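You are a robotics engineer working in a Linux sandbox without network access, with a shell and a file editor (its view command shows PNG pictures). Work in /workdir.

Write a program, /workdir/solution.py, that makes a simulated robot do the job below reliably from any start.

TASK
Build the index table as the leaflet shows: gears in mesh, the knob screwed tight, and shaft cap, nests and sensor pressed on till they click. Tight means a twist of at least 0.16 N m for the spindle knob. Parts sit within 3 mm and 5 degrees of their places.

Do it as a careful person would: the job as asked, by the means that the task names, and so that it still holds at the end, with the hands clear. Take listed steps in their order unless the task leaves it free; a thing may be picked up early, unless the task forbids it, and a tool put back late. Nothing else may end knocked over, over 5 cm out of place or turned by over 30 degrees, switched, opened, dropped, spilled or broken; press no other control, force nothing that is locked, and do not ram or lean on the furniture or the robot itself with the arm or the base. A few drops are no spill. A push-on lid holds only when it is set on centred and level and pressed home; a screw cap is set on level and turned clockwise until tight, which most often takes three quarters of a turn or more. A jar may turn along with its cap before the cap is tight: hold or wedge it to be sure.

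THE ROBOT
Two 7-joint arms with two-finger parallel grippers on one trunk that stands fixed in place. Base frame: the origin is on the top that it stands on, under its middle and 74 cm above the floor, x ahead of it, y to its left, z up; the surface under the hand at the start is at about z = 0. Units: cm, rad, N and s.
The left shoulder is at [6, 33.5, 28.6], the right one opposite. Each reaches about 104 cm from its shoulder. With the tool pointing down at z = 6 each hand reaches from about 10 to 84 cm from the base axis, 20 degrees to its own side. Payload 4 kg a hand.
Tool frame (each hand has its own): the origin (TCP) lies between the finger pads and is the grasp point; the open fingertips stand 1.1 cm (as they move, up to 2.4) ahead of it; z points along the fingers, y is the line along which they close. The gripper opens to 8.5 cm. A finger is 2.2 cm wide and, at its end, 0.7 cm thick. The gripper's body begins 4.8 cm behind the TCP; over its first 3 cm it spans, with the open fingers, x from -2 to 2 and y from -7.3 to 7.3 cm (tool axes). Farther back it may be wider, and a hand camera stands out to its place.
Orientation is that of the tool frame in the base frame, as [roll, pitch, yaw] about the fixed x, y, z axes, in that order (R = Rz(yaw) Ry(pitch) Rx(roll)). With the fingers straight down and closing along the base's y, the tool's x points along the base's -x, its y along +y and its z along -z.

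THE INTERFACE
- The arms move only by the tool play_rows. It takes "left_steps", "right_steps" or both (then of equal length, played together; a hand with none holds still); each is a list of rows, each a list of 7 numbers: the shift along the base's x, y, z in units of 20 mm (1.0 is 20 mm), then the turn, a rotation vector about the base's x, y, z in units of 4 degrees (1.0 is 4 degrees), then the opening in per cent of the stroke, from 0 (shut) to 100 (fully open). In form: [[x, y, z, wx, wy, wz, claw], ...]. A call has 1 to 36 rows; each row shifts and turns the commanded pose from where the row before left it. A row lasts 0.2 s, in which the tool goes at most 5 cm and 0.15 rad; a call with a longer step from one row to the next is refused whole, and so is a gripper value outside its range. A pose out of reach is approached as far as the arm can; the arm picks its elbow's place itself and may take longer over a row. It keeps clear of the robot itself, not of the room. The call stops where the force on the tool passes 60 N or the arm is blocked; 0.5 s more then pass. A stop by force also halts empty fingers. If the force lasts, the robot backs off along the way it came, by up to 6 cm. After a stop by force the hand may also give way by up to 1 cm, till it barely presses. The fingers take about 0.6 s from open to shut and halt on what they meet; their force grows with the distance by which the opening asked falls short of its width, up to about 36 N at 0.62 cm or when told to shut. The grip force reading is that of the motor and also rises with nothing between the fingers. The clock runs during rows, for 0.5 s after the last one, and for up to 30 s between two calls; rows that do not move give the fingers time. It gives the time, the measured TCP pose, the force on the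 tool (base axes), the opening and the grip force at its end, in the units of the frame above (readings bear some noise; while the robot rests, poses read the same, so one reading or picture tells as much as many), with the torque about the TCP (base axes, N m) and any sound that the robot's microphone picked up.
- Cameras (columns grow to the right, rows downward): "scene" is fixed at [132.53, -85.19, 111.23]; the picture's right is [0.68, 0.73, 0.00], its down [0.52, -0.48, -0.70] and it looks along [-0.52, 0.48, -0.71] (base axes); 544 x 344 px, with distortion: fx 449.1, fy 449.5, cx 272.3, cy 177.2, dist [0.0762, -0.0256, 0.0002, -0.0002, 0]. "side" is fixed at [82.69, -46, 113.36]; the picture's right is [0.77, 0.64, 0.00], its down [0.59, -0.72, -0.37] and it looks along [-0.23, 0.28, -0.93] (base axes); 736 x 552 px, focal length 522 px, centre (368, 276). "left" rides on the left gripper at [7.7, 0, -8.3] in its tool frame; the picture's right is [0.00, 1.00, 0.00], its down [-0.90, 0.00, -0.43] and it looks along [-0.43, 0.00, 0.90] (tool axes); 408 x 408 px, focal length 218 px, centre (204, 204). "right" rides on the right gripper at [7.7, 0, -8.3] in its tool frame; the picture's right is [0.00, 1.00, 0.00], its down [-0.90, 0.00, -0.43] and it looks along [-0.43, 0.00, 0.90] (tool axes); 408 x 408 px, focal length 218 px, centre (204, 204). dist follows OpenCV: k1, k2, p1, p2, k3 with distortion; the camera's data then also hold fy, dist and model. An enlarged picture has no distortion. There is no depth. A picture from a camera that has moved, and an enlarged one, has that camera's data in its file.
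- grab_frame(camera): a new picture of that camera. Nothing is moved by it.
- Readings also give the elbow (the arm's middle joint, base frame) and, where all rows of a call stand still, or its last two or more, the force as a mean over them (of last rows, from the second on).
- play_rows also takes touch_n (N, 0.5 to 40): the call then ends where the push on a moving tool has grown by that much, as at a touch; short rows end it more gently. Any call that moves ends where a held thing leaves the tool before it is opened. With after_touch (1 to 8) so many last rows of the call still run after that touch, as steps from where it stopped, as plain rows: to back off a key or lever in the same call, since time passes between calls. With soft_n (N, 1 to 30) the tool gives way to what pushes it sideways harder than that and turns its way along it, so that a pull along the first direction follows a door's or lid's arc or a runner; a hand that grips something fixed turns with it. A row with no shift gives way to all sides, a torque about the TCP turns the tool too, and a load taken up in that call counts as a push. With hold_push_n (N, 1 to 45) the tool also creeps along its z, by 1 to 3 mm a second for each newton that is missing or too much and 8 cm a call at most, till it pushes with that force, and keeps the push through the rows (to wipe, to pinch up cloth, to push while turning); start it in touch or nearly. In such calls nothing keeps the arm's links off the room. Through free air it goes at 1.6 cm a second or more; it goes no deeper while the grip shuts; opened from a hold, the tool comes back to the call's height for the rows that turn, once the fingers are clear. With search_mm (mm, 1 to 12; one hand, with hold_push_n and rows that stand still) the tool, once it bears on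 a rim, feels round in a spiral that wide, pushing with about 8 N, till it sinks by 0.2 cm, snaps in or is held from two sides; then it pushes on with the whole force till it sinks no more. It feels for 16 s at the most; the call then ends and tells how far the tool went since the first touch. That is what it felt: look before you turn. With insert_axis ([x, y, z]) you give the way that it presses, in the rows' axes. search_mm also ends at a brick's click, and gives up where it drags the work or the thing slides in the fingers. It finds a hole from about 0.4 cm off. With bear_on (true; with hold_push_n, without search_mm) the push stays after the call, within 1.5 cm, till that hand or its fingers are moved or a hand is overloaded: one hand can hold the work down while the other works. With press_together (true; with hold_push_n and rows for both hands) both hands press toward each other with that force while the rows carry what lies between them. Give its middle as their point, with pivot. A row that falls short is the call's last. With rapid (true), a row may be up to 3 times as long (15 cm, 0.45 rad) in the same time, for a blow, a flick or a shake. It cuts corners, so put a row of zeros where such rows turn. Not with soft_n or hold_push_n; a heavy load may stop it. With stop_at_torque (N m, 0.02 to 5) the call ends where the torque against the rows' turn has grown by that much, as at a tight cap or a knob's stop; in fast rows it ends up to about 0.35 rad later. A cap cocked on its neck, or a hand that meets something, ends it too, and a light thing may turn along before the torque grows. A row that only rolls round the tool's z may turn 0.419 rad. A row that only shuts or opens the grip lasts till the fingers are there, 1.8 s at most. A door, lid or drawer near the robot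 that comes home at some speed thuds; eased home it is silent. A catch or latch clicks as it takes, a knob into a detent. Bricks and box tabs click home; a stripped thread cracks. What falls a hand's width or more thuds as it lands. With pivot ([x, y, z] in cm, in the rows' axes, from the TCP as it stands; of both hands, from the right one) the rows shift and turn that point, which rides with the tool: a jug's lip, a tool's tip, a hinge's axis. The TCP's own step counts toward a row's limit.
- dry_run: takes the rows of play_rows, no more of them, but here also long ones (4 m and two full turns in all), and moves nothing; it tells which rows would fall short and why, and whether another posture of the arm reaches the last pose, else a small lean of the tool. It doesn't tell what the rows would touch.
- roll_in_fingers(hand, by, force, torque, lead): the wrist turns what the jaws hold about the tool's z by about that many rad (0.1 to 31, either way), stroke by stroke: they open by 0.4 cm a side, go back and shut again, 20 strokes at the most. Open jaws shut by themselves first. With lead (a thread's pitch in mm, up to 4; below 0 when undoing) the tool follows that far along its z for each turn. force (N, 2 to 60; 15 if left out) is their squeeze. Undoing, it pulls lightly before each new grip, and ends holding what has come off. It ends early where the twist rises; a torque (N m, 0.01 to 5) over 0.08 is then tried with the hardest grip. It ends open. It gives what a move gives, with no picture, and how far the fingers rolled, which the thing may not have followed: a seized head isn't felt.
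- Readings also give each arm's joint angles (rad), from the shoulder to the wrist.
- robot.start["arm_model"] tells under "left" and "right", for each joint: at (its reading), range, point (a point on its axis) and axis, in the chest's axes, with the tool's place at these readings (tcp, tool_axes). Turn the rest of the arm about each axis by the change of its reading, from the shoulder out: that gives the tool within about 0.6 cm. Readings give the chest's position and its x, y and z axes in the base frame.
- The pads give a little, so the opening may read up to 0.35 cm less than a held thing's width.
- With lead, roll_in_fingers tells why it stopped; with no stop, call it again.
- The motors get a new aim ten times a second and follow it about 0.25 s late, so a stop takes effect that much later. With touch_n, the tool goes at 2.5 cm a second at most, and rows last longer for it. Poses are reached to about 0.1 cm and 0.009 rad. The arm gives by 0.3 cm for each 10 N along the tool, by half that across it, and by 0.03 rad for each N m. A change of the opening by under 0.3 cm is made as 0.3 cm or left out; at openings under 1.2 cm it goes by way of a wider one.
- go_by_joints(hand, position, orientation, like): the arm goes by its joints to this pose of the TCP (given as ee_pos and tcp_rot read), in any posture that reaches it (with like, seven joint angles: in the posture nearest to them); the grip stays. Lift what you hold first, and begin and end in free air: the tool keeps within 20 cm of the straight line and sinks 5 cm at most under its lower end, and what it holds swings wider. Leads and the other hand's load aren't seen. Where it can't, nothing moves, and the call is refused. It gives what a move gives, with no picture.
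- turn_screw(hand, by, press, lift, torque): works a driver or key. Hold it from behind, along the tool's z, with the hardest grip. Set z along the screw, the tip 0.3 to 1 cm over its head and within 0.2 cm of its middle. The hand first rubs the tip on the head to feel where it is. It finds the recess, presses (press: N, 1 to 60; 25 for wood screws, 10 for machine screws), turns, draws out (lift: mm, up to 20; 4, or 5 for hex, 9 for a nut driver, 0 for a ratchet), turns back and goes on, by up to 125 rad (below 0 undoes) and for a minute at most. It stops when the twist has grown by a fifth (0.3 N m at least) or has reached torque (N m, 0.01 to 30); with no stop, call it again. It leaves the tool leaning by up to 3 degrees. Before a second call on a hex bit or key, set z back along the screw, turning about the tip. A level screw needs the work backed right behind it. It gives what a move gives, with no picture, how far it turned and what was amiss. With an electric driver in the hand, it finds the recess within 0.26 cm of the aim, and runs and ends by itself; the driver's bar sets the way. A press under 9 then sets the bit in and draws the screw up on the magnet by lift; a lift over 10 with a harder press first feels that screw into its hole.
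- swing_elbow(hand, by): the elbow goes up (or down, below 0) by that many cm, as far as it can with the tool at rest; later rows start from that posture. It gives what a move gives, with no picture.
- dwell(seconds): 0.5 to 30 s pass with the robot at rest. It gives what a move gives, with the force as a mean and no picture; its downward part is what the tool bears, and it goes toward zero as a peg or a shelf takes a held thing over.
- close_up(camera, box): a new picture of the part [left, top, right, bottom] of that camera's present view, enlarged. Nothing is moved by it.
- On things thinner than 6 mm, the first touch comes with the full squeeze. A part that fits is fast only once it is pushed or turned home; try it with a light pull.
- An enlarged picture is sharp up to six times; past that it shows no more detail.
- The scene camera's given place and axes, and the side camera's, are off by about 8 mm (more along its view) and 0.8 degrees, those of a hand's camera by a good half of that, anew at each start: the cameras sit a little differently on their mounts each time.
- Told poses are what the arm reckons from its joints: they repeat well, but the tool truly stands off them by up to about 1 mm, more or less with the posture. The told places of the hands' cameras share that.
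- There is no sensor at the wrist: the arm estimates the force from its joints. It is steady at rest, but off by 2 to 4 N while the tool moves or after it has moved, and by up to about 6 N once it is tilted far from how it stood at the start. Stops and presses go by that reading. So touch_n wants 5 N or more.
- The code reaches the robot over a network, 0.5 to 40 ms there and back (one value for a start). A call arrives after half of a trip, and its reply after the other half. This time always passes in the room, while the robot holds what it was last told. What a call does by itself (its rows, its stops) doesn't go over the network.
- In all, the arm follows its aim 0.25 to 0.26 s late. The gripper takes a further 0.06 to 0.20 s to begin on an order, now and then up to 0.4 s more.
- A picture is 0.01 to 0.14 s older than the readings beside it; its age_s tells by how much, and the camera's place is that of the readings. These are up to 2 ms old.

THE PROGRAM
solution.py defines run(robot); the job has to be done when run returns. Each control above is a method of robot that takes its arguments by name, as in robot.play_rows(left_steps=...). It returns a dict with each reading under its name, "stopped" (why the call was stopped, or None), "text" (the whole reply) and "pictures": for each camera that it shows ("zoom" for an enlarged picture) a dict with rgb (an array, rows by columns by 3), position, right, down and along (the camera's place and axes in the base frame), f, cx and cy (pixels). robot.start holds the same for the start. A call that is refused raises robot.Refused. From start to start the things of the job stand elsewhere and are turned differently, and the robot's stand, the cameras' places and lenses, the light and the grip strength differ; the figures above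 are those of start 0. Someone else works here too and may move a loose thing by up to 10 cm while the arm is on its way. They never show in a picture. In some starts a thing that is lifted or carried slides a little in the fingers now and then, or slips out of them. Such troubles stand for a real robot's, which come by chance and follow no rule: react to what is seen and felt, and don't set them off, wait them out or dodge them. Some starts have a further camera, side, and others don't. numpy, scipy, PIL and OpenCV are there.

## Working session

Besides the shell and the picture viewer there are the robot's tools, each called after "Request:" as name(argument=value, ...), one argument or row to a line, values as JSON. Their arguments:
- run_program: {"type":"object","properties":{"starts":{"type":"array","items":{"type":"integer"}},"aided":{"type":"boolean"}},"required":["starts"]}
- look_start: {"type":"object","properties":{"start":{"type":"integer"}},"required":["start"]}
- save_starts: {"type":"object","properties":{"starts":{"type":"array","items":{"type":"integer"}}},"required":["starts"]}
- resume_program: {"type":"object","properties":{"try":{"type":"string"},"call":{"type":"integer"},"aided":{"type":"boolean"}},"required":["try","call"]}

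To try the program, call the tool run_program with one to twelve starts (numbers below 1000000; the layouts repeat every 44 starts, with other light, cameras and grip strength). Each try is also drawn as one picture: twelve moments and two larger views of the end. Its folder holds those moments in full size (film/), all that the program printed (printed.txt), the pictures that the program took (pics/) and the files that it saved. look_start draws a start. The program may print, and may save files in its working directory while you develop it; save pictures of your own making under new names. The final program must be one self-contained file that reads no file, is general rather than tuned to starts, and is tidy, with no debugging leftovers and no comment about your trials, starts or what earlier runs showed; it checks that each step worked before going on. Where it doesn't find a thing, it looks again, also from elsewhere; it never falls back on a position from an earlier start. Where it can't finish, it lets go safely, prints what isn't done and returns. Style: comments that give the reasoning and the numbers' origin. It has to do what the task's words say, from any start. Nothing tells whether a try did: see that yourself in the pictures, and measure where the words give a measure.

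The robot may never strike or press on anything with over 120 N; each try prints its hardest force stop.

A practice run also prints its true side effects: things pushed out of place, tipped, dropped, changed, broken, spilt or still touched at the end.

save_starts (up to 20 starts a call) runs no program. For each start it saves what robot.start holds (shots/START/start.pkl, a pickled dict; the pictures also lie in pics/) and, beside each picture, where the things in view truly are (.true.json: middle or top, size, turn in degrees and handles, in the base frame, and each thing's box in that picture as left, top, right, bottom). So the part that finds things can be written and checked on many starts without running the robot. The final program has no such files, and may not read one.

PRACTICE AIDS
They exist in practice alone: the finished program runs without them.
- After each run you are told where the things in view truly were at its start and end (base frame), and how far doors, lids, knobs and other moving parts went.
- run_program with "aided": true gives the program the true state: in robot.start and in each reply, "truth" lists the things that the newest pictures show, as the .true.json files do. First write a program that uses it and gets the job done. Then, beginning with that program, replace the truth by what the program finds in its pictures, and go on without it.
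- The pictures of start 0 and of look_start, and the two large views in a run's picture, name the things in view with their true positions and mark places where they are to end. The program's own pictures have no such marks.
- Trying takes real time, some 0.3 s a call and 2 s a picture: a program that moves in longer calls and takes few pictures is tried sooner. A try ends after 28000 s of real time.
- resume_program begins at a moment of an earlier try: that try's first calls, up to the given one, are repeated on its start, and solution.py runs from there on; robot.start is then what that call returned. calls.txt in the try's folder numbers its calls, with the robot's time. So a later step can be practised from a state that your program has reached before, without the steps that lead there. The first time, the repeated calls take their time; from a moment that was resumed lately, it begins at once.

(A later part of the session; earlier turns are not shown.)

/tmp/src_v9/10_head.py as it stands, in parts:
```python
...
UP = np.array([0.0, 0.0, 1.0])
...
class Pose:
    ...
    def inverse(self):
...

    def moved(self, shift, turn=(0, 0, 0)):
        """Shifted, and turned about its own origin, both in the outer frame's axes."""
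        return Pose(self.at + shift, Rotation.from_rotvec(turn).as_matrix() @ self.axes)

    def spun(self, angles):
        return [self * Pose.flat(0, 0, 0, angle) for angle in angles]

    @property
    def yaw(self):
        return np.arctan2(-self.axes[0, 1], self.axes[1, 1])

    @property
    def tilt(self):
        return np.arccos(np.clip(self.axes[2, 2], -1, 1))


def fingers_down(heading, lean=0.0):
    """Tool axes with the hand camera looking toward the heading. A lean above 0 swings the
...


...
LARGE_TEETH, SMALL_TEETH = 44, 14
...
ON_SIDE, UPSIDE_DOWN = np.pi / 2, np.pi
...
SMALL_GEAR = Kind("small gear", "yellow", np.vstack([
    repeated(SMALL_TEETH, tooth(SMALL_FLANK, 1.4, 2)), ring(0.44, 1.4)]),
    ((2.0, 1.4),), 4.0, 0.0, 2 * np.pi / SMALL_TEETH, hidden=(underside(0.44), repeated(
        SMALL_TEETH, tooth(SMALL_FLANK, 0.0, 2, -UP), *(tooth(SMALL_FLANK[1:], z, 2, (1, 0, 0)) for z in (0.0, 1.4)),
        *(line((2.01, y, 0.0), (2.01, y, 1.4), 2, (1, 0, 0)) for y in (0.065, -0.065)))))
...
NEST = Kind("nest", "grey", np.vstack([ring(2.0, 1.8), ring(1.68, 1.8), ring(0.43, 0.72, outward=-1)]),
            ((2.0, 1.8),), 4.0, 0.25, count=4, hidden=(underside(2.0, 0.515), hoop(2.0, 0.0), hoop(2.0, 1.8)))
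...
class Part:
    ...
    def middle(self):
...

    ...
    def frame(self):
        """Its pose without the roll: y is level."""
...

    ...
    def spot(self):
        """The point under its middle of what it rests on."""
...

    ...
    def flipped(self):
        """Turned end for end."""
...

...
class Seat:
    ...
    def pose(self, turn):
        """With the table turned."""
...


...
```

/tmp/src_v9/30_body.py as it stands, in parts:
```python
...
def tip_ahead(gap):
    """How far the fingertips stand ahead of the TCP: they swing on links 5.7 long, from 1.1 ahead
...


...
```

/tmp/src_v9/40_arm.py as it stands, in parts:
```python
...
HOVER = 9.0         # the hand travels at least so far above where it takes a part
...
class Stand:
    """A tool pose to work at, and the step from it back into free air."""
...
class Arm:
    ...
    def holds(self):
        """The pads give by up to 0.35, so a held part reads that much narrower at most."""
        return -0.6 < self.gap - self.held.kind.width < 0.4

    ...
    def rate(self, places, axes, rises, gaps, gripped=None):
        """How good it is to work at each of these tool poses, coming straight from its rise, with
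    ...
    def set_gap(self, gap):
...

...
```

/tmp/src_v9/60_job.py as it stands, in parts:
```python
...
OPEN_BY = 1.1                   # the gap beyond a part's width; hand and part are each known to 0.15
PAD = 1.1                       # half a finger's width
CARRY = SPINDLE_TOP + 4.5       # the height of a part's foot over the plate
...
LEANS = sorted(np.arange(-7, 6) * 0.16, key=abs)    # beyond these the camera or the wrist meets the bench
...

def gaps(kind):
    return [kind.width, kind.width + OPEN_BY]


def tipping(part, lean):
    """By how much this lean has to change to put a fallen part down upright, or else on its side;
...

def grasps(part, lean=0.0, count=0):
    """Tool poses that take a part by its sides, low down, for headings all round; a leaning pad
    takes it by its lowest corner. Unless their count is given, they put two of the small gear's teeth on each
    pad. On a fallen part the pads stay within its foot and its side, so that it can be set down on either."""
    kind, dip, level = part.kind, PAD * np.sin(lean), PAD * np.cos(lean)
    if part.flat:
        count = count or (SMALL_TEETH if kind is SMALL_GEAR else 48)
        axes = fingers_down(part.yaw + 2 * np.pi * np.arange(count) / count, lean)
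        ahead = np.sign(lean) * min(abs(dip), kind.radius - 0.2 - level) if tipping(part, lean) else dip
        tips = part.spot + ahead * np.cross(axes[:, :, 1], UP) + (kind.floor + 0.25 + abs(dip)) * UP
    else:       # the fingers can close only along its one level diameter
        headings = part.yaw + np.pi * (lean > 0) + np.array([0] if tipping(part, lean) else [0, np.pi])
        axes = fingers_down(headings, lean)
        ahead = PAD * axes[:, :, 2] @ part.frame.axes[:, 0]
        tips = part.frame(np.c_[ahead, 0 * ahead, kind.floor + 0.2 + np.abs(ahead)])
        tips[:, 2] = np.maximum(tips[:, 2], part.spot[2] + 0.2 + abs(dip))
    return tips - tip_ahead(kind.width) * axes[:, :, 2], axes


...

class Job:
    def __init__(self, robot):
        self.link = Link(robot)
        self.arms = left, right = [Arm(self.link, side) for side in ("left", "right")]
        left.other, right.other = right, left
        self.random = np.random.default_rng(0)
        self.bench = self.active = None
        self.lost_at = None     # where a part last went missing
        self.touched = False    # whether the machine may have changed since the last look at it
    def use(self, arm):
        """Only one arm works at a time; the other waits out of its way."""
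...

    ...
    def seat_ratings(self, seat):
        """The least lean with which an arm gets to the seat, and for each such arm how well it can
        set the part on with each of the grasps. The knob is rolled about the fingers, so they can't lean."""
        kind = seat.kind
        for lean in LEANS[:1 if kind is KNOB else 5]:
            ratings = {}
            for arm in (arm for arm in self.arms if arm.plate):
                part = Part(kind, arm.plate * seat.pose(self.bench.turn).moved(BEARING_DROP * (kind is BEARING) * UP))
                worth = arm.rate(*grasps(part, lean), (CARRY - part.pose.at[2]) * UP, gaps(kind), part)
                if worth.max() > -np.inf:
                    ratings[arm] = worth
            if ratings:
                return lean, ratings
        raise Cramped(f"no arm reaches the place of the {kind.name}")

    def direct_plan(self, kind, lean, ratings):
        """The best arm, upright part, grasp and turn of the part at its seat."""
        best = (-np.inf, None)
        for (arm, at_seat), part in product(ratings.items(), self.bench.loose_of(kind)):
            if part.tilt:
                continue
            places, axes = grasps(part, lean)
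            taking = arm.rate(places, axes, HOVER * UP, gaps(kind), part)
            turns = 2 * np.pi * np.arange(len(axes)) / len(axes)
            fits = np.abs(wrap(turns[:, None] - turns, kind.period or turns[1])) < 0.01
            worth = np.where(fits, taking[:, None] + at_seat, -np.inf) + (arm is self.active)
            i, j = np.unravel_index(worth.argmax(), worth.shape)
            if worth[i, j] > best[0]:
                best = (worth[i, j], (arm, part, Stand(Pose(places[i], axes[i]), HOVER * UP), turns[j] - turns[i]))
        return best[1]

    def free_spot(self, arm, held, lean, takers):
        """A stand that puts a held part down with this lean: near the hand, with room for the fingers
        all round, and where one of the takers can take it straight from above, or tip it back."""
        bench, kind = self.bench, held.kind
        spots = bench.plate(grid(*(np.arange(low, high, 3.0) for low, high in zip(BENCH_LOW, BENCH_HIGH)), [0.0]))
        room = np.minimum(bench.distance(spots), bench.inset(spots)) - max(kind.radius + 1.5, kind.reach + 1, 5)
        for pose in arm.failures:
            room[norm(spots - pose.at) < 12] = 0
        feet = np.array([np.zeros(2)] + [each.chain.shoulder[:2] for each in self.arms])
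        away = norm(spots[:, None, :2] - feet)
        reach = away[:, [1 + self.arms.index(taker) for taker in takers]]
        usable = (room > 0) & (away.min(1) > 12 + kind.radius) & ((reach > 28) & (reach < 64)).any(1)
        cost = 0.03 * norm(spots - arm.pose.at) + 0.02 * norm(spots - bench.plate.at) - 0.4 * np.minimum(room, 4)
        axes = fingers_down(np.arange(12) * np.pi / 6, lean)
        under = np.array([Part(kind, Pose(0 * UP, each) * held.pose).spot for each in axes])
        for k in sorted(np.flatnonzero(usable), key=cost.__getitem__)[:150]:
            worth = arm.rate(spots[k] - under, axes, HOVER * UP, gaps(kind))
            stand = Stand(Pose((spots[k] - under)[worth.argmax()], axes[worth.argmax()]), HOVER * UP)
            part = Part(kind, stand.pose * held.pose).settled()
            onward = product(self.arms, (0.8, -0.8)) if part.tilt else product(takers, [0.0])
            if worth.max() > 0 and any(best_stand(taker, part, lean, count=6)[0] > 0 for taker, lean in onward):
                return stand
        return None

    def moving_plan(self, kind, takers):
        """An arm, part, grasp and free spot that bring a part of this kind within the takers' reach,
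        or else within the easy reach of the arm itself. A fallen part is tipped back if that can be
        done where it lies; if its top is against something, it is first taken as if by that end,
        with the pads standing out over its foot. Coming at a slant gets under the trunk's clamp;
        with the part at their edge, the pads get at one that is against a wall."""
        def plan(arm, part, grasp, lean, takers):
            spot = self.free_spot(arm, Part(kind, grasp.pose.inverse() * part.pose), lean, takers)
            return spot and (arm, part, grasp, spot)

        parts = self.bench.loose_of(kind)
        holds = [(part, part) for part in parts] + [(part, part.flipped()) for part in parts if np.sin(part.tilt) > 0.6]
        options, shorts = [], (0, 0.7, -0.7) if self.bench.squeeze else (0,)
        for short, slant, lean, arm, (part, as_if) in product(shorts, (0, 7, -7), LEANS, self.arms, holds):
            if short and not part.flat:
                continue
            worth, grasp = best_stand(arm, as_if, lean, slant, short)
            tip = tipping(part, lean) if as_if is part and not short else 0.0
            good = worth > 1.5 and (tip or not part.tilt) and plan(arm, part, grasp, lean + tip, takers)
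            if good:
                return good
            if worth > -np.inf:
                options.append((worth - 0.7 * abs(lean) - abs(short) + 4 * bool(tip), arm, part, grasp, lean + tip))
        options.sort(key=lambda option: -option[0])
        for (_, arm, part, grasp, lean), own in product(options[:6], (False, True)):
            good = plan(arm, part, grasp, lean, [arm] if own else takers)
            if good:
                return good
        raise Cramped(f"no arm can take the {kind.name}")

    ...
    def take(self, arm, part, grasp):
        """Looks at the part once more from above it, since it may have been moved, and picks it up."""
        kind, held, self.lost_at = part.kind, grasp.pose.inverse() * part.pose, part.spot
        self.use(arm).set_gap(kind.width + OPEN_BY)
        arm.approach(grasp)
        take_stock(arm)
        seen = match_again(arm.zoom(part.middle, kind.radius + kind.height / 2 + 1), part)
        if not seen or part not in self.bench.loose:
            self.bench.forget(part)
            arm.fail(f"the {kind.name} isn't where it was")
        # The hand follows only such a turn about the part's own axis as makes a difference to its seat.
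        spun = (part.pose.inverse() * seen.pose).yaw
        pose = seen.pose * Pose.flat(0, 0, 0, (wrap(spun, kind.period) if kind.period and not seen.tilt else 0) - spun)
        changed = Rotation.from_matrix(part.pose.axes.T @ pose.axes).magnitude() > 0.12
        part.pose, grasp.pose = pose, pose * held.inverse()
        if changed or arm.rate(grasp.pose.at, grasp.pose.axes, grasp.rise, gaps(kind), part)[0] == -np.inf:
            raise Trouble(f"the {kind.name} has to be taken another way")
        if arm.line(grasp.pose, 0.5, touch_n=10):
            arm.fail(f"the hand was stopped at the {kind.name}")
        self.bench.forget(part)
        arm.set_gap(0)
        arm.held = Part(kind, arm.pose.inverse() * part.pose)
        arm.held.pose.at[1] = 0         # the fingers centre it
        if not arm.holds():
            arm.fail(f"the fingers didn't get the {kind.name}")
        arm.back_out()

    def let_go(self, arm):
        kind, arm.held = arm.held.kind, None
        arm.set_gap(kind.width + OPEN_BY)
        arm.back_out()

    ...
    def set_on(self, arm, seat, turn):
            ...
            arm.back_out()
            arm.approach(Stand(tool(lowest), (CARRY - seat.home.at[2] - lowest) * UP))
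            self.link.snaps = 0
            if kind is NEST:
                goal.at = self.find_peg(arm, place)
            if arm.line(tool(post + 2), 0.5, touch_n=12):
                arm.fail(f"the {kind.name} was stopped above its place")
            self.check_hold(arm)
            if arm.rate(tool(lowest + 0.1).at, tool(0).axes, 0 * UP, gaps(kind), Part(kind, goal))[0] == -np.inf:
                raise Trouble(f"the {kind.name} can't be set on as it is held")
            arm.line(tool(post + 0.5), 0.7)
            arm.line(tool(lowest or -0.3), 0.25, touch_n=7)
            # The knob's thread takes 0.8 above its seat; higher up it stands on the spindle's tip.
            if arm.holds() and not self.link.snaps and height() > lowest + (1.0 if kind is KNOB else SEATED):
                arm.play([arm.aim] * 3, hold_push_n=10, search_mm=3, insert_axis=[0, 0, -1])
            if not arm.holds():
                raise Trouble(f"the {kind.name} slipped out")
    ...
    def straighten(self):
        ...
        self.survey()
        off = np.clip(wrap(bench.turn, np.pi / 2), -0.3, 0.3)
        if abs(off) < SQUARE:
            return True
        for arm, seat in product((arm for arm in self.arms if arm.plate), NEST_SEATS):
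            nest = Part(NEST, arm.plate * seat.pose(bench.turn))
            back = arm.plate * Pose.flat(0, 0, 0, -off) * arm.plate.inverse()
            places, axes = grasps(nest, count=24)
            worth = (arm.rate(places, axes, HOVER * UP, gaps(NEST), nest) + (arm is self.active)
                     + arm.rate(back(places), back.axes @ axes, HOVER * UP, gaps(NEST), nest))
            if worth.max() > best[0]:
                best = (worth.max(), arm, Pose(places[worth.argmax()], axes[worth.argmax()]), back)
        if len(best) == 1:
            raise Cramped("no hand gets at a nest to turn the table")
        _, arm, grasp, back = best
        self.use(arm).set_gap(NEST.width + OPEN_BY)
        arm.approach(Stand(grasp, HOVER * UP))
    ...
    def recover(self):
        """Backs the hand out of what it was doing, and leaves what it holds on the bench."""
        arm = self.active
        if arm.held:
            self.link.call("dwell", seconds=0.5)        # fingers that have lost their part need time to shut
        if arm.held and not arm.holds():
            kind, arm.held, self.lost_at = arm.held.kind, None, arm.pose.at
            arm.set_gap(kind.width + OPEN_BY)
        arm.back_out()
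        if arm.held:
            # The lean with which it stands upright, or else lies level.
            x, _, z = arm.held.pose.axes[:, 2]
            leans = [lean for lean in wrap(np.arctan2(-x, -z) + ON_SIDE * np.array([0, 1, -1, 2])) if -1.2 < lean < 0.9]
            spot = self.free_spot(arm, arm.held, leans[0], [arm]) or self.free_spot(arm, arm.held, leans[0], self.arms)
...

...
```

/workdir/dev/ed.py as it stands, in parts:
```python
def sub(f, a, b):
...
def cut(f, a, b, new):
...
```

```bash
cd /workdir && PYTHONPATH=dev python - <<'E'
from ed import *
import re
sub('10_head.py','''    @property
    def wire(self):
        return self.kind.all_round if self.tilt else self.kind.wire
''','''    @property
    def wire(self):
        return self.kind.all_round if self.tilt else self.kind.wire

    @property
    def width(self):
        """Between the pads, with its pose given in the tool's frame: it may be held by its two ends."""
        return self.kind.height if abs(self.pose.axes[1, 2]) > 0.7 else self.kind.width
''')
sub('40_arm.py','self.gap - self.held.kind.width','self.gap - self.held.width')
f='60_job.py'
sub(f,'''def gaps(kind):
    return [kind.width, kind.width + OPEN_BY]''','''def gaps(width):
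    return [width, width + OPEN_BY]''')
cut(f,'def grasps(','class Job:','''def grasps(part, lean=0.0, count=0, ends=False):
    """Tool poses that take a part by its sides, low down, for headings all round; a leaning pad
    takes it by its lowest corner. Unless their count is given, they put two of the small gear's teeth on each
    pad. On a fallen part the pads stay within its foot and its side, so that it can be set down on either.
    One that lies on its side can also be taken by its two ends."""
    kind, dip, level = part.kind, PAD * np.sin(lean), PAD * np.cos(lean)
    if ends:
        axes = fingers_down(part.yaw + np.array([1, -1]) * np.pi / 2, lean)
        tips = part.spot + dip * np.cross(axes[:, :, 1], UP) + (0.25 + abs(dip)) * UP
    elif part.flat:
        count = count or (SMALL_TEETH if kind is SMALL_GEAR else 48)
        axes = fingers_down(part.yaw + 2 * np.pi * np.arange(count) / count, lean)
        ahead = np.sign(lean) * min(abs(dip), kind.radius - 0.2 - level) if tipping(part, lean) else dip
        tips = part.spot + ahead * np.cross(axes[:, :, 1], UP) + (kind.floor + 0.25 + abs(dip)) * UP
    else:       # the fingers can close only along its one level diameter
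        headings = part.yaw + np.pi * (lean > 0) + np.array([0] if tipping(part, lean) else [0, np.pi])
        axes = fingers_down(headings, lean)
        ahead = PAD * axes[:, :, 2] @ part.frame.axes[:, 0]
        tips = part.frame(np.c_[ahead, 0 * ahead, kind.floor + 0.2 + np.abs(ahead)])
        tips[:, 2] = np.maximum(tips[:, 2], part.spot[2] + 0.2 + abs(dip))
    return tips - tip_ahead(kind.height if ends else kind.width) * axes[:, :, 2], axes


def best_stand(arm, part, lean=0.0, slant=0.0, short=0.0, count=48, ends=False):
    """The best of these grasps and its worth. The hand comes from above, and slant from behind;
    it stops short of the part's middle by so much."""
    places, axes = grasps(part, lean, count, ends)
    forward = np.cross(axes[:, :, 1], UP)
    places, rises = places - short * forward, HOVER * UP - slant * forward
    worth = arm.rate(places, axes, rises, gaps(part.kind.height if ends else part.kind.width), part)
    best = worth.argmax()
    return worth[best], Stand(Pose(places[best], axes[best]), rises[best])


''')
sub(f,'(CARRY - part.pose.at[2]) * UP, gaps(kind), part)','(CARRY - part.pose.at[2]) * UP, gaps(kind.width), part)')
sub(f,'taking = arm.rate(places, axes, HOVER * UP, gaps(kind), part)','taking = arm.rate(places, axes, HOVER * UP, gaps(kind.width), part)')
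sub(f,'HOVER * UP, gaps(kind))','HOVER * UP, gaps(held.width))')
sub(f,'0 * UP, gaps(kind), Part(kind, goal))','0 * UP, gaps(kind.width), Part(kind, goal))')
s=open('src/'+f).read().replace('gaps(NEST)','gaps(NEST.width)'); open('src/'+f,'w').write(s)
sub(f,'''        with the pads standing out over its foot. Coming at a slant gets under the trunk's clamp;
        with the part at their edge, the pads get at one that is against a wall."""''','''        with the pads standing out over its foot; if it has rolled against something, by both ends.
        Coming at a slant gets under the trunk's clamp; with the part at their edge, the pads get
        at one that is against a wall."""''')
cut(f,'        holds = [(part, part) for part in parts]','            good = worth > 1.5','''        holds = ([(part, part, False) for part in parts]
                 + [(part, part.flipped(), False) for part in parts if np.sin(part.tilt) > 0.6]
                 + [(part, part, True) for part in parts if abs(part.tilt - ON_SIDE) < 0.2])
        options, shorts = [], (0, 0.7, -0.7) if self.bench.squeeze else (0,)
        for short, slant, lean, arm, (part, as_if, ends) in product(shorts, (0, 7, -7), LEANS, self.arms, holds):
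            if short and not (part.flat or ends):
                continue
            worth, grasp = best_stand(arm, as_if, lean, slant, short, ends=ends)
            tip = tipping(part, lean) if as_if is part and not (short or ends) else 0.0
''')
sub(f,'''        kind, held, self.lost_at = part.kind, grasp.pose.inverse() * part.pose, part.spot
        self.use(arm).set_gap(kind.width + OPEN_BY)''','''        kind, held, self.lost_at = part.kind, Part(part.kind, grasp.pose.inverse() * part.pose), part.spot
        self.use(arm).set_gap(held.width + OPEN_BY)''')
sub(f,'pose, pose * held.inverse()','pose, pose * held.pose.inverse()')
sub(f,'grasp.rise, gaps(kind), part)','grasp.rise, gaps(held.width), part)')
sub(f,'arm.held.pose.at[1] = 0         # the fingers centre it','arm.held.pose.at[1] -= arm.held.middle[1]       # the fingers centre it')
sub(f,'''        kind, arm.held = arm.held.kind, None
        arm.set_gap(kind.width + OPEN_BY)''','''        width, arm.held = arm.held.width, None
        arm.set_gap(width + OPEN_BY)''')
sub(f,'''            kind, arm.held, self.lost_at = arm.held.kind, None, arm.pose.at
            arm.set_gap(kind.width + OPEN_BY)''','''            width, arm.held, self.lost_at = arm.held.width, None, arm.pose.at
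            arm.set_gap(width + OPEN_BY)''')
E
awk 'length>120{print FILENAME": "FNR": "length}' src/*; diff <(cat /tmp/src_v9/[0-9]*.py) <(cat src/[0-9]*.py) | grep -c '^[<>]'; cat dev/x9.py | head -40
```

```text
76


import pickle,base64
np.set_printoptions(precision=2,suppress=True,linewidth=200)
def run(robot):
    d=pickle.loads(base64.b64decode("gASVLCIAAAAAAAB9lCiMA25vd5R9lCiMB3N0b3BwZWSUTowEdGV4dJSMLTMuNzEgdGltZXM7IGl0IGhhcyBhbiBmLCBjeCBhbmQgY3kgb2YgaXRzIG93bpSMBHRpbWWUR0BnwzMzMzMzjAtsZWZ0X2VlX3Bvc5RdlChHQDDXCj1wo9dHQE55mZmZmZpHQDf4UeuFHrhljAxsZWZ0X3RjcF9yb3SUXZQoR0AJIMSbpeNURz9gYk3S8an8Rz/zLxqfvnbJZYwQbGVmdF93cmlzdF9mb3JjZZRdlChHv9MzMzMzMzNHP8mZmZmZmZpHv+AAAAAAAABljA5sZWZ0X2Z0X3RvcnF1ZZRdlChHv7cKPXCj1wpHP8XCj1wo9cNHP7HrhR64UexljA9sZWZ0X2Zpbmdlcl9nYXCUR0ASHrhR64UfjA9sZWZ0X2dyaXBfZm9yY2WURwAAAAAAAAAAjBFsZWZ0X2pvaW50IGFuZ2xlc5RdlChHv/CXjU/fO2RHP687ZFocrAhHP8cKPXCj1wpHQABBiTdLxqhHv4ysCDEm6XlHP/DQ5WBBiTdHP5iTdLxqfvpljApsZWZ0X2VsYm93lF2UKEdAG4UeuFHrhUdAQcuFHrhR7EdAUaXCj1wo9mWMDHJpZ2h0X2VlX3Bvc5RdlChHQBUeuFHrhR9HQDFuFHrhR65HQCcKPXCj1wpljA1yaWdodF90Y3Bfcm90lF2UKEfACR64UeuFH0c/dHrhR64Ue0dABw5WBBiTdWWMEXJpZ2h0X3dyaXN0X2ZvcmNllF2UKEe/5mZmZmZmZkc/7MzMzMzMzUe/uZmZmZmZmmWMD3JpZ2h0X2Z0X3RvcnF1ZZRdlChHv7mZmZmZmZpHv6mZmZmZmZpHv9AAAAAAAABljBByaWdodF9maW5nZXJfZ2FwlEdAFEeuFHrhSIwQcmlnaHRfZ3JpcF9mb3JjZZRHP7mZmZmZmZqMEnJpZ2h0X2pvaW50IGFuZ2xlc5RdlChHP/jU/fO2RaJHP+Um6XjU/fRHv6ul41P3ztlHP/kvGp++dslHP6kWhysCDEpHP+0m6XjU/fRHP/QcrAgxJulljAtyaWdodF9lbGJvd5RdlChHQBwAAAAAAABHwBzXCj1wo9dHQE7o9cKPXClljA5jaGVzdCBwb3NpdGlvbpRdlChHgAAAAAAAAABHP4R64UeuFHtHQDyPXCj1wo9ljApjaGVzdCBheGVzlF2UKF2UKEc/8AAAAAAAAEcAAAAAAAAAAEcAAAAAAAAAAGVdlChHAAAAAAAAAABHP/AAAAAAAABHAAAAAAAAAABlXZQoRwAAAAAAAAAARwAAAAAAAAAARz/wAAAAAAAAZWWMCWFybV9tb2RlbJR9lCiMBGxlZnSUfZQojAJhdJRdlChHP6fyPMjeKsNHP8ggxJul41RHP9519v0h/y5HP/dbTMJQcghHv7YGt6ol2NhHP/g47zTWoWJHwAW4CIUJv5xljAVyYW5nZZRdlChdlChHwAhvRJEpiJBHQAhvRJEpiJBlXZQoR8ABl8b70nPWR0ABl8b70nPWZV2UKEfACG9EkSmIkEdACG9EkSmIkGVdlChHP6HfuTibUgBHQAQ+717IDHRlXZQoR8AIb0SRKYiQR0AIb0SRKYiQZV2UKEfAAFYZEUj9oEdAAFYZEUj9oGVdlChHwAhvRJEpiJBHQAhvRJEpiJBlZYwFcG9pbnSUXZQoXZQoR0AYAAAAAAAAR0BAgAAAAAAAR8ApqPXCj1wpZV2UKEdAGB64UeuFH0dAQMUeuFHrhUcAAAAAAAAAAGVdlChHQCP64UeuFHtHQED+uFHrhR9HQDSrhR64UexlXZQoR0AsYUeuFHrhR0BAnXCj1wo9R0BEo9cKPXCkZV2UKEdAQLHrhR64UkdARKFHrhR64UdARAUeuFHrhWVdlChHQEWD1wo9cKRHQEbPXCj1wo9HQEO4UeuFHrhlXZQoR0BFg9cKPXCkR0BGzhR64UeuR0A2sKPXCj1xZWWMBGF4aXOUXZQoXZQoRwAAAAAAAAAA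RwAAAAAAAAAAR7/wAAAAAAAAZV2UKEc/p/YraufVZ0c/7/b9If8uSUcAAAAAAAAAAGVdlChHP8f2K2rn1WdHv4IFvAGjbi9HP+9vAGjbi6xlXZQoR7/aHk92X9iuRz/tFbVz6rNoRz+1/YraufVaZV2UKEc/7RTjvNNahkc/2nUlRgqmTEe/rRTjvNNahmVdlChHv9p++dsi0OVHP+0hLXcxj8VHPxo24uscQy1lXZQoRwAAAAAAAAAARz8aNuLrHEMtR7/wAAAAAAAAZWWMBnNsaWRlc5RdlCiJiYmJiYmJZYwDdGNwlF2UKEdARYPXCj1wpEdARs4UeuFHrkdAIPrhR64Ue2WMCXRvb2xfYXhlc5RdlChdlChHv/AAAAAAAABHvyo24uscQy1HAAAAAAAAAABlXZQoR78qNuLrHEMtRz/wAAAAAAAARz8aNuLrHEMtZV2UKEcAAAAAAAAAAEc/Gjbi6xxDLUe/8AAAAAAAAGVldYwFcmlnaHSUfZQoaC5dlChHP+tme18b70pHP9yP2f029+RHv3eXzDn/1g9HP/aE1VHWjGlHP2bbDdgv115HP/SdSVGCqZNHQAI6xxDLKV9laDBdlChdlChHwAhvRJEpiJBHQAhvRJEpiJBlXZQoR8ABl8b70nPWR0ABl8b70nPWZV2UKEfACG9EkSmIkEdACG9EkSmIkGVdlChHP6HfuTibUgBHQAQ+717IDHRlXZQoR8AIb0SRKYiQR0AIb0SRKYiQZV2UKEfAAFYZEUj9oEdAAFYZEUj9oGVdlChHwAhvRJEpiJBHQAhvRJEpiJBlZWg5XZQoXZQoR0AYAAAAAAAAR8BAgAAAAAAAR8ApqPXCj1wpZV2UKEdAGaPXCj1wpEfAQKzMzMzMzUcAAAAAAAAAAGVdlChHQCmuFHrhR65HwDro9cKPXClHQDL64UeuFHtlXZQoR0AyTMzMzMzNR8Azo9cKPXCkR0BC+uFHrhR7ZV2UKEdAPtcKPXCj10fAEBR64UeuFEdAQBHrhR64UmVdlChHQEK5mZmZmZpHQA2uFHrhR65HQD0uFHrhR65lXZQoR0BCtwo9cKPXR0ANrhR64UeuR0Ao4UeuFHrhZWVoQl2UKF2UKEcAAAAAAAAAAEcAAAAAAAAAAEc/8AAAAAAAAGVdlChHv+gsPJ7sv7FHP+T3Zf2K2rpHAAAAAAAAAABlXZQoR7/SGWUr08NhR7/U3tKIznA7R7/s3gDRtxdZZV2UKEe/6EgW8AaNuUc/5NdzGPxQSEc/ZHrhR64Ue2VdlChHv+P+XJHRTjxHv+dUyYXwb2lHP9Heaa1Cw8plXZQoR7/oTQE6kqMFRz/k0ojOcDr7R78qNuLrHEMtZV2UKEc/Kjbi6xxDLUc/Q6kqMFUyYUc/8AAAAAAAAGVlaEtdlCiJiYmJiYmJZWhNXZQoR0BCtwo9cKPXR0ANrhR64UeuR7/8UeuFHrhSZWhPXZQoXZQoR7/wAAAAAAAARz9AYk3S8an8Rz8qNuLrHEMtZV2UKEc/QGJN0vGp/Ec/8AAAAAAAAEe/Q6kqMFUyYWVdlChHvyo24uscQy1Hv0OpKjBVMmFHv/AAAAAAAABlZXV1jC0xLjQ5IHRpbWVzOyBpdCBoYXMgYW4gZiwgY3ggYW5kIGN5IG9mIGl0cyBvd26UjACUjC02LjAwIHRpbWVzOyBpdCBoYXMgYW4gZiwgY3ggYW5kIGN5IG9mIGl0cyBvd26UaHaMLTEuNTYgdGltZXM7IGl0IGhhcyBhbiBmLCBjeCBhbmQgY3kgb2YgaXRzIG93bpRodowtMS45NSB0aW1lczsgaXQgaGFzIGFuIGYsIGN4IGFuZCBjeSBvZiBpdHMgb3dulGh2jC0xLjQ4IHRpbWVzOyBpdCBoYXMgYW4gZiwgY3ggYW5kIGN5IG9mIGl0cyBvd26UaHaMLTEuNTUgdGltZXM7IGl0IGhhcyBhbiBmLCBjeCBhbmQgY3kgb2YgaXRzIG93bpRodowtMS41MyB0aW1lczsgaXQgaGFzIGFuIGYsIGN4IGFuZCBjeSBvZiBpdHMgb3dulGh2jC0yLjAxIHRpbWVzOyBpdCBoYXMgYW4gZiwgY3ggYW5kIGN5IG9mIGl0cyBvd26UaHaMBXRha2VulGh2jC0yLjQ0IHRpbWVzOyBpdCBoYXMgYW4gZiwgY3ggYW5kIGN5IG9mIGl0cyBvd26UaHaMLTUuNTkgdGltZXM7IGl0IGhhcyBhbiBmLCBjeCBhbmQgY3kgb2YgaXRzIG93bpRodowtNC4xNiB0aW1lczsgaXQgaGFzIGFuIGYsIGN4IGFuZCBjeSBvZiBpdHMgb3dulGh2jC00LjM5IHRpbWVzOyBpdCBoYXMgYW4gZiwgY3ggYW5k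IGN5IG9mIGl0cyBvd26UaHaMD2xlZnRfbWVhbiBmb3JjZZRdlChHv8hR64UeuFJHP8XCj1wo9cNHv9KPXCj1wo9ljBByaWdodF9tZWFuIGZvcmNllF2UKEe/24UeuFHrhUc/seuFHrhR7Ec//KPXCj1wpGWMLmxlZnQgam9pbnRzIGFsbG93IGEgdHVybiBhYm91dCB0aGUgdG9vbCdzIHogb2aUXZQoR0AS2RaHKwIMR8AHvGp++dsjZYwtNS44MyB0aW1lczsgaXQgaGFzIGFuIGYsIGN4IGFuZCBjeSBvZiBpdHMgb3dulGh2jBxzdG9wcGVkIGluIHJvdyA1IChsZWZ0IGhhbmQplIxIdGhlIGhlbGQgdGhpbmcgbGVmdCB0aGUgdG9vbDsgdGhlIGNvbW1hbmRlZCBwb3NlIGlzIG5vdyB0aGUgbWVhc3VyZWQgb25llIwtNC4yMSB0aW1lczsgaXQgaGFzIGFuIGYsIGN4IGFuZCBjeSBvZiBpdHMgb3dulGh2jC0zLjk2IHRpbWVzOyBpdCBoYXMgYW4gZiwgY3ggYW5kIGN5IG9mIGl0cyBvd26UaHaMLTIuMDAgdGltZXM7IGl0IGhhcyBhbiBmLCBjeCBhbmQgY3kgb2YgaXRzIG93bpRodowtMS4yMiB0aW1lczsgaXQgaGFzIGFuIGYsIGN4IGFuZCBjeSBvZiBpdHMgb3dulGh2jB1zdG9wcGVkIGluIHJvdyAzNCAobGVmdCBoYW5kKZSMgnRoZSBmb3JjZSBvbiB0aGUgdG9vbCBjaGFuZ2VkIGJ5IGFzIG11Y2ggYXMgd2FzIGFza2VkOyB0aGUgY29tbWFuZGVkIHBvc2Ugbm93IGxpZXMgb24gdGhlIHJvdydzIGxpbmUsIGFzIGZhciBhbG9uZyBhcyB0aGUgdG9vbCBnb3SUjC0yLjQ2IHRpbWVzOyBpdCBoYXMgYW4gZiwgY3ggYW5kIGN5IG9mIGl0cyBvd26UaHaMLTIuNjggdGltZXM7IGl0IGhhcyBhbiBmLCBjeCBhbmQgY3kgb2YgaXRzIG93bpRodowvcmlnaHQgam9pbnRzIGFsbG93IGEgdHVybiBhYm91dCB0aGUgdG9vbCdzIHogb2aUXZQoR0ADi0OVgQYlR8AE8an752yLZYwtNS4xNiB0aW1lczsgaXQgaGFzIGFuIGYsIGN4IGFuZCBjeSBvZiBpdHMgb3dulGh2jC0zLjcxIHRpbWVzOyBpdCBoYXMgYW4gZiwgY3ggYW5kIGN5IG9mIGl0cyBvd26UaHZ1jAVwbGF0ZZSMFm51bXB5Ll9jb3JlLm11bHRpYXJyYXmUjAxfcmVjb25zdHJ1Y3SUk5SMBW51bXB5lIwHbmRhcnJheZSTlEsAhZRDAWKUh5RSlChLAUsDhZRonIwFZHR5cGWUk5SMAmY4lImIh5RSlChLA4wBPJROTk5K/////0r/////SwB0lGKJQxgUu3eOvgpCQGAgRpYuRDdAAAAAAAAAAACUdJRiaJtonksAhZRooIeUUpQoSwFLA0sDhpRoqIlDSGC5HYXJnea//C827XKj5j8AAAAAAAAAAPwvNu1yo+a/YLkdhcmd5r8AAAAAAAAAAAAAAAAAAAAAAAAAAAAAAAAAAAAAAADwP5R0lGKGlIwHbGVhZmxldJRom2ieSwCFlGigh5RSlChLAUsDhZRoqIlDGDmB2AgYBkpAwLTfwKsIEMAAAAAAAAAAAJR0lGJom2ieSwCFlGigh5RSlChLAUsDSwOGlGioiUNIPRuhZXBK5b9cre7WruPnPwAAAAAAAAAAXa3u1q7j5789G6FlcErlvwAAAAAAAAAAAAAAAAAAAAAAAAAAAAAAAAAAAAAAAPA/lHSUYoaUjAVsb29zZZRdlCiMCmluZGV4IGRpc2OUaJtonksAhZRooIeUUpQoSwFLA4WUaKiJQxj58F9jHrJKQFAAIrqSA0NAkaDXL2MHyr6UdJRiaJtonksAhZRooIeUUpQoSwFLA0sDhpRoqIlDSOIDmEY8OOY/p5VqcCcH57+vunC+H2r/PteMlnAnB+c/50bDRjw45j9ptL3wwrCDPiGyBp2B7PW+447NfvR/9j6kUcL////vP5R0lGKHlIwEbmVzdJRom2ieSwCFlGigh5RSlChLAUsDhZRoqIlDGHZkYhPM1EFARnyQBqTiQ0CS0luOsPqbPpR0lGJom2ieSwCFlGigh5RSlChLAUsDSwOGlGioiUNIDvf/////7z8AWy/zXgO0vffvyDM47qe+IvdOEhhBtD1W/v/////vP4bWwsxTopQ+PyDIMzjupz4mmsbMU6KUvmT1/////+8/lHSUYoeUaNJom2ieSwCFlGigh5RSlChLAUsDhZRo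qIlDGKThGq23ZUhAx29xbWpmMkAieWj5E+dYPpR0lGJom2ieSwCFlGigh5RSlChLAUsDSwOGlGioiUNIiev/////7z9XDwKfAoZxvfDZmueCGLK+KvK+konIiT1fx//////vP7cVFSO8Gb4+8pia54IYsj7JPBUjvBm+vuiy/////+8/lHSUYoeUjAZjb2xsYXKUaJtonksAhZRooIeUUpQoSwFLA4WUaKiJQxhSpW+RiqAxQJp/DK6aJDJA+yZMeiranj6UdJRiaJtonksAhZRooIeUUpQoSwFLA0sDhpRoqIlDSEJV/////+8/L7TYiwhMvL3FGf8MJiLKPiYEn/BvSKk9gpD+////7z8OqddchCvTPo8qAg0mIsq+lp3WXIQr077F5f3////vP5R0lGKHlIwMc3BpbmRsZSBrbm9ilGibaJ5LAIWUaKCHlFKUKEsBSwOFlGioiUMYqYnp6I+gLUAHK8KoyGc5QF6w2hCfS3S+lHSUYmibaJ5LAIWUaKCHlFKUKEsBSwNLA4aUaKiJQ0j4///////vP1TgQZVjsbG99UoacUIIZz4UmXXq1q6xPTj//////+8/5y8TGEtWjD7bHyJxQghnvg3KEhhLVoy+L///////7z+UdJRih5Ro0mibaJ5LAIWUaKCHlFKUKEsBSwOFlGioiUMY6uT+VFLgTUBJCplxow5QQBWu6EnwH4O+lHSUYmibaJ5LAIWUaKCHlFKUKEsBSwNLA4aUaKiJQ0jY///////vP1oF57B7FW+9G6RKDHJDeb57aQL9rLB0PehV/////+8/JpBtFXQVyj4J80YMckN5PgqRbRV0Fcq+wFX/////7z+UdJRih5Ro0mibaJ5LAIWUaKCHlFKUKEsBSwOFlGioiUMYSptFhC+oUEAH2Bg5br9AQOA3sZSk93++lHSUYmibaJ5LAIWUaKCHlFKUKEsBSwNLA4aUaKiJQ0gV3v/////vPw6uONBs9Hu9l1Xj/2BLtz5OeZZNetl7Pf///////+8/Q3NLp02CMj63VeP/YEu3vtHTIqdNgjK+Fd7/////7z+UdJRih5SMD3Bvc2l0aW9uIHNlbnNvcpRom2ieSwCFlGigh5RSlChLAUsDhZRoqIlDGM57qMrGEjhAVaDvFB3qGUDseEAFHZt4vpR0lGJom2ieSwCFlGigh5RSlChLAUsDSwOGlGioiUNIU///////7z8Uzjyb/siePV1xQ2TCXoo+dylfC9sYoL050f/////vPwmg6OKiW7s+YbY8ZMJeir79uejiolu7vovQ/////+8/lHSUYoeUjAlzaGFmdCBjYXCUaJtonksAhZRooIeUUpQoSwFLA4WUaKiJQxhMcu+RqIEfQIIpRP1zOB/A3ds9FUdjbL6UdJRiaJtonksAhZRooIeUUpQoSwFLA0sDhpRoqIlDSNX//////+8/GZ8SW3ArbL2znN9evi96PqcTZQ6w2Gs91///////7z/cLTXP0kd5PtOy316+L3q+8BY1z9JHeb6t///////vP5R0lGKHlIwKc21hbGwgZ2VhcpRom2ieSwCFlGigh5RSlChLAUsDhZRoqIlDGLqXNKyeqRNAfu6M/EkZO0C2EtQuX9ijvpR0lGJom2ieSwCFlGigh5RSlChLAUsDSwOGlGioiUNIqYB4aSJV7z+b/66qpQHKvw9BsWcHQ7I+rjKtqqUByj8LOHhpIlXvP7WJtcRKe8U+MGHDwyicur60Ngcyqi3Dvst3/////+8/lHSUYoeUZYwGZmlsbGVklF2UKEsASwFljAR0dXJulGiZjAZzY2FsYXKUk5RoqEMIAMDRI4FXVb+UhpRSlIwEc2VhdJRLAowEYXJtc5RdlCh9lChomGibaJ5LAIWUaKCHlFKUKEsBSwOFlGioiUMYFLt3jr4KQkBgIEaWLkQ3QJabtvgaa2M/lHSUYmibaJ5LAIWUaKCHlFKUKEsBSwNLA4aUaKiJQ0h+34Rdyp3mvz0+MAhyo+Y/r6kEOXkaKL/l0uMJcaPmv6AOUaDInea/IJuGUBhxVj8RZKxxfn5LP5uR2mwT/lE/xuVJ//3/7z+UdJRihpSMBHJlc3SUaJtonksAhZRooIeUUpQoSwFLA4WUaKiJQxga4XtV6N4wQBbTEGJPfE5AAAAAAAAAOECUdJRiaJtonksAhZRooIeUUpQoSwFLA0sDhpRoqIlDSNB5O5TeMNc/xVUaokPT7T8AAAAAAAAAAMVVGqJD0+0/0Hk7lN4w178AAAAAAAAAAAAAAAAAAAAAAAAAAAAAAAAAAAAAAADwv5R0lGKGlIwIZmFpbHVyZXOUXZR1fZQoaJhom2ieSwCFlGigh5RSlChLAUsDhZRoqIlDGPZaVLP6B0JArIRMjp9BN0BLwvoJ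4n0dv5R0lGJom2ieSwCFlGigh5RSlChLAUsDSwOGlGioiUNIT+OZjfOY5r8c1RXSRajmP5s06ISukEg/gMjqpD+o5r9u0huO8pjmv7mql+11C2M/w6YbJz/SYT/Pgxe4gDNSP4qxUr75/+8/lHSUYoaUamYBAABom2ieSwCFlGigh5RSlChLAUsDhZRoqIlDGJDsldEvHeq/aCe8fksaT8AAAAAAAAA4QJR0lGJom2ieSwCFlGigh5RSlChLAUsDSwOGlGioiUNIgA4lT/UUzb/wFb2BwinvvwAAAAAAAAAA8BW9gcIp77+ADiVP9RTNPwAAAAAAAAAAAAAAAAAAAAAAAAAAAAAAAAAAAAAAAPC/lHSUYoaUanQBAABdlGibaJ5LAIWUaKCHlFKUKEsBSwOFlGioiUMYGDo+u233FEBPBp9WiIMxQK2YWE6iuANAlHSUYmibaJ5LAIWUaKCHlFKUKEsBSwNLA4aUaKiJQ0iaCNlrquruv4VbON8Fg9A/SYAI87awxb79KznfBYPQP2NY2Wuq6u4/AF3C2u6Mrb6JQCSIzAzDPuk4Y9GUd7m+u3z/////77+UdJRihpRhdWWMBmFjdGl2ZZRLAYwFc3RhcnSUfZQoaANOaARYqgIAAHRpbWU6IDAuMApsZWZ0X2VlX3BvczogWzQzLjA0LCA0NS42LCAzNy4wNl0KbGVmdF90Y3Bfcm90OiBbLTMuMTQyLCAwLjAsIDMuMTQxXQpsZWZ0X3dyaXN0X2ZvcmNlOiBbMC4wLCAwLjAsIDAuMF0KbGVmdF9mdF90b3JxdWU6IFswLjAsIDAuMCwgMC4wXQpsZWZ0X2Zpbmdlcl9nYXA6IDguNTIKbGVmdF9ncmlwX2ZvcmNlOiAwLjEKbGVmdF9qb2ludCBhbmdsZXM6IFswLjA0NywgMC4xODgsIDAuNDc2LCAxLjQ1OSwgLTAuMDg2LCAxLjUxMywgLTIuNzE2XQpsZWZ0X2VsYm93OiBbMTQuMjEsIDMzLjE4LCA2OS44OV0KcmlnaHRfZWVfcG9zOiBbMzcuNDQsIDMuNzIsIDI2LjgxXQpyaWdodF90Y3Bfcm90OiBbMy4xNDIsIDAuMCwgLTMuMTQyXQpyaWdodF93cmlzdF9mb3JjZTogWzAuMCwgMC4wLCAwLjBdCnJpZ2h0X2Z0X3RvcnF1ZTogWzAuMCwgMC4wLCAwLjBdCnJpZ2h0X2Zpbmdlcl9nYXA6IDguNTIKcmlnaHRfZ3JpcF9mb3JjZTogMC4xCnJpZ2h0X2pvaW50IGFuZ2xlczogWzAuODU3LCAwLjQ0NywgLTAuMDA1LCAxLjQwNywgMC4wMDMsIDEuMjg4LCAyLjI3OV0KcmlnaHRfZWxib3c6IFsxOC4yOSwgLTE5LjYyLCA2Ni41XQpjaGVzdCBwb3NpdGlvbjogWy0wLjAsIDAuMDEsIDI4LjU2XQpjaGVzdCBheGVzOiBbWzEuMCwgMC4wLCAwLjBdLCBbMC4wLCAxLjAsIDAuMF0sIFswLjAsIDAuMCwgMS4wXV2UaAZHAAAAAAAAAABoB12UKEdARYUeuFHrhUdARszMzMzMzUdAQoeuFHrhSGVoCV2UKEfACSLQ5WBBiUcAAAAAAAAAAEdACSDEm6XjVGVoC12UKEcAAAAAAAAAAEcAAAAAAAAAAEcAAAAAAAAAAGVoDV2UKEcAAAAAAAAAAEcAAAAAAAAAAEcAAAAAAAAAAGVoD0dAIQo9cKPXCmgQRz+5mZmZmZmaaBFdlChHP6gQYk3S8apHP8gQYk3S8apHP952yLQ5WBBHP/dYEGJN0vJHv7YEGJN0vGpHP/g1P3ztkWhHwAW6XjU/fO5laBNdlChHQCxrhR64UexHQECXCj1wo9dHQFF49cKPXCllaBVdlChHQEK4UeuFHrhHQA3Cj1wo9cNHQDrPXCj1wo9laBddlChHQAki0OVgQYlHAAAAAAAAAABHwAki0OVgQYllaBldlChHAAAAAAAAAABHAAAAAAAAAABHAAAAAAAAAABlaBtdlChHAAAAAAAAAABHAAAAAAAAAABHAAAAAAAAAABlaB1HQCEKPXCj1wpoHkc/uZmZmZmZmmgfXZQoRz/rbItDlYEGRz/cm6XjU/fPR790euFHrhR7Rz/2gxJul41QRz9ok3S8an76Rz/0m6XjU/fPR0ACO2RaHKwIZWghXZQoR0AySj1wo9cKR8AznrhR64UfR0BQoAAAAAAAZWgjXZQoR4AAAAAAAAAARz+EeuFHrhR7R0A8j1wo9cKPZWglXZQoXZQoRz/wAAAAAAAARwAAAAAAAAAARwAAAAAAAAAAZV2UKEcAAAAAAAAAAEc/8AAAAAAAAEcAAAAAAAAAAGVdlChHAAAAAAAAAABH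AAAAAAAAAABHP/AAAAAAAABlZWgqaCt1dS4=")); K={k.name:k for k in KINDS}
    robot.start['arm_model']=d['start']['arm_model']
    j=Job(robot); P=lambda p:p and Pose(*p)
    b=j.bench=Bench(P(d['plate']),P(d['leaflet'])); b.loose=[Part(K[x[0]],Pose(*x[1:])) for x in d['loose']]; b.filled=[SEATS[i] for i in d['filled']]; b.turn=d['turn']
    for a,x in zip(j.arms,d['arms']): a.bench=b; a.plate=P(x['plate']); a.rest=P(x['rest'])
    j.active=arm=j.arms[1]; part=b.loose_of(SMALL_GEAR)[0]; arm.set_gap(5.1)
    print('other',arm.other.pose.at,arm.other.rest.at)
    arm.travel(Pose(part.spot+(0,-9,14),fingers_down(1.1,0.48)))
    first=True
    for lean in (0.32,0.48,0.64):
      for head in (55,65,75,85):
        for back in (0,0.8,1.6,2.4):
            axes=fingers_down(np.radians(head),lean); fw=np.cross(axes[:,1],UP); dip=PAD*np.sin(lean)
            tip=part.spot+(dip-back)*fw+(0.25+dip)*UP; goal=Pose(tip-tip_ahead(4.0)*axes[:,2],axes)
            poses=[goal.moved(k*(4*UP-4*fw)) for k in (2,1,0.5,0.25,0.1,0)]; rows=[]; last=arm.aim
            for pose in poses:
                turn=Rotation.from_matrix(pose.axes@last.axes.T).as_rotvec(); rows.append([*map(float,(pose.at-last.at)/2),*map(float,np.degrees(turn)/4),60.0]); last=pose
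            r=robot.dry_run(right_steps=rows)
            q,fine=arm.chain.inverse(goal.at,goal.axes); balls=arm.chain.balls(q,hand_balls(5.1))[0]
            col=between(balls,arm.other.balls()[:COLUMN])[COLUMN:]; tr=between(balls,TRUNK)[COLUMN:]
            text=[l for l in r['text'].split('\n') if not l.startswith(('time','left_','right_','chest','left joints','right joints'))]
            print('lean %.2f head %d back %.1f col %.2f(%d) trunk %.2f(%d)'%(lean,head,back,col.min(),col.argmin()+COLUMN,tr.min(),tr.argmin()+COLUMN),' | '.join(text)[:330 if first else 170]); first=False
```

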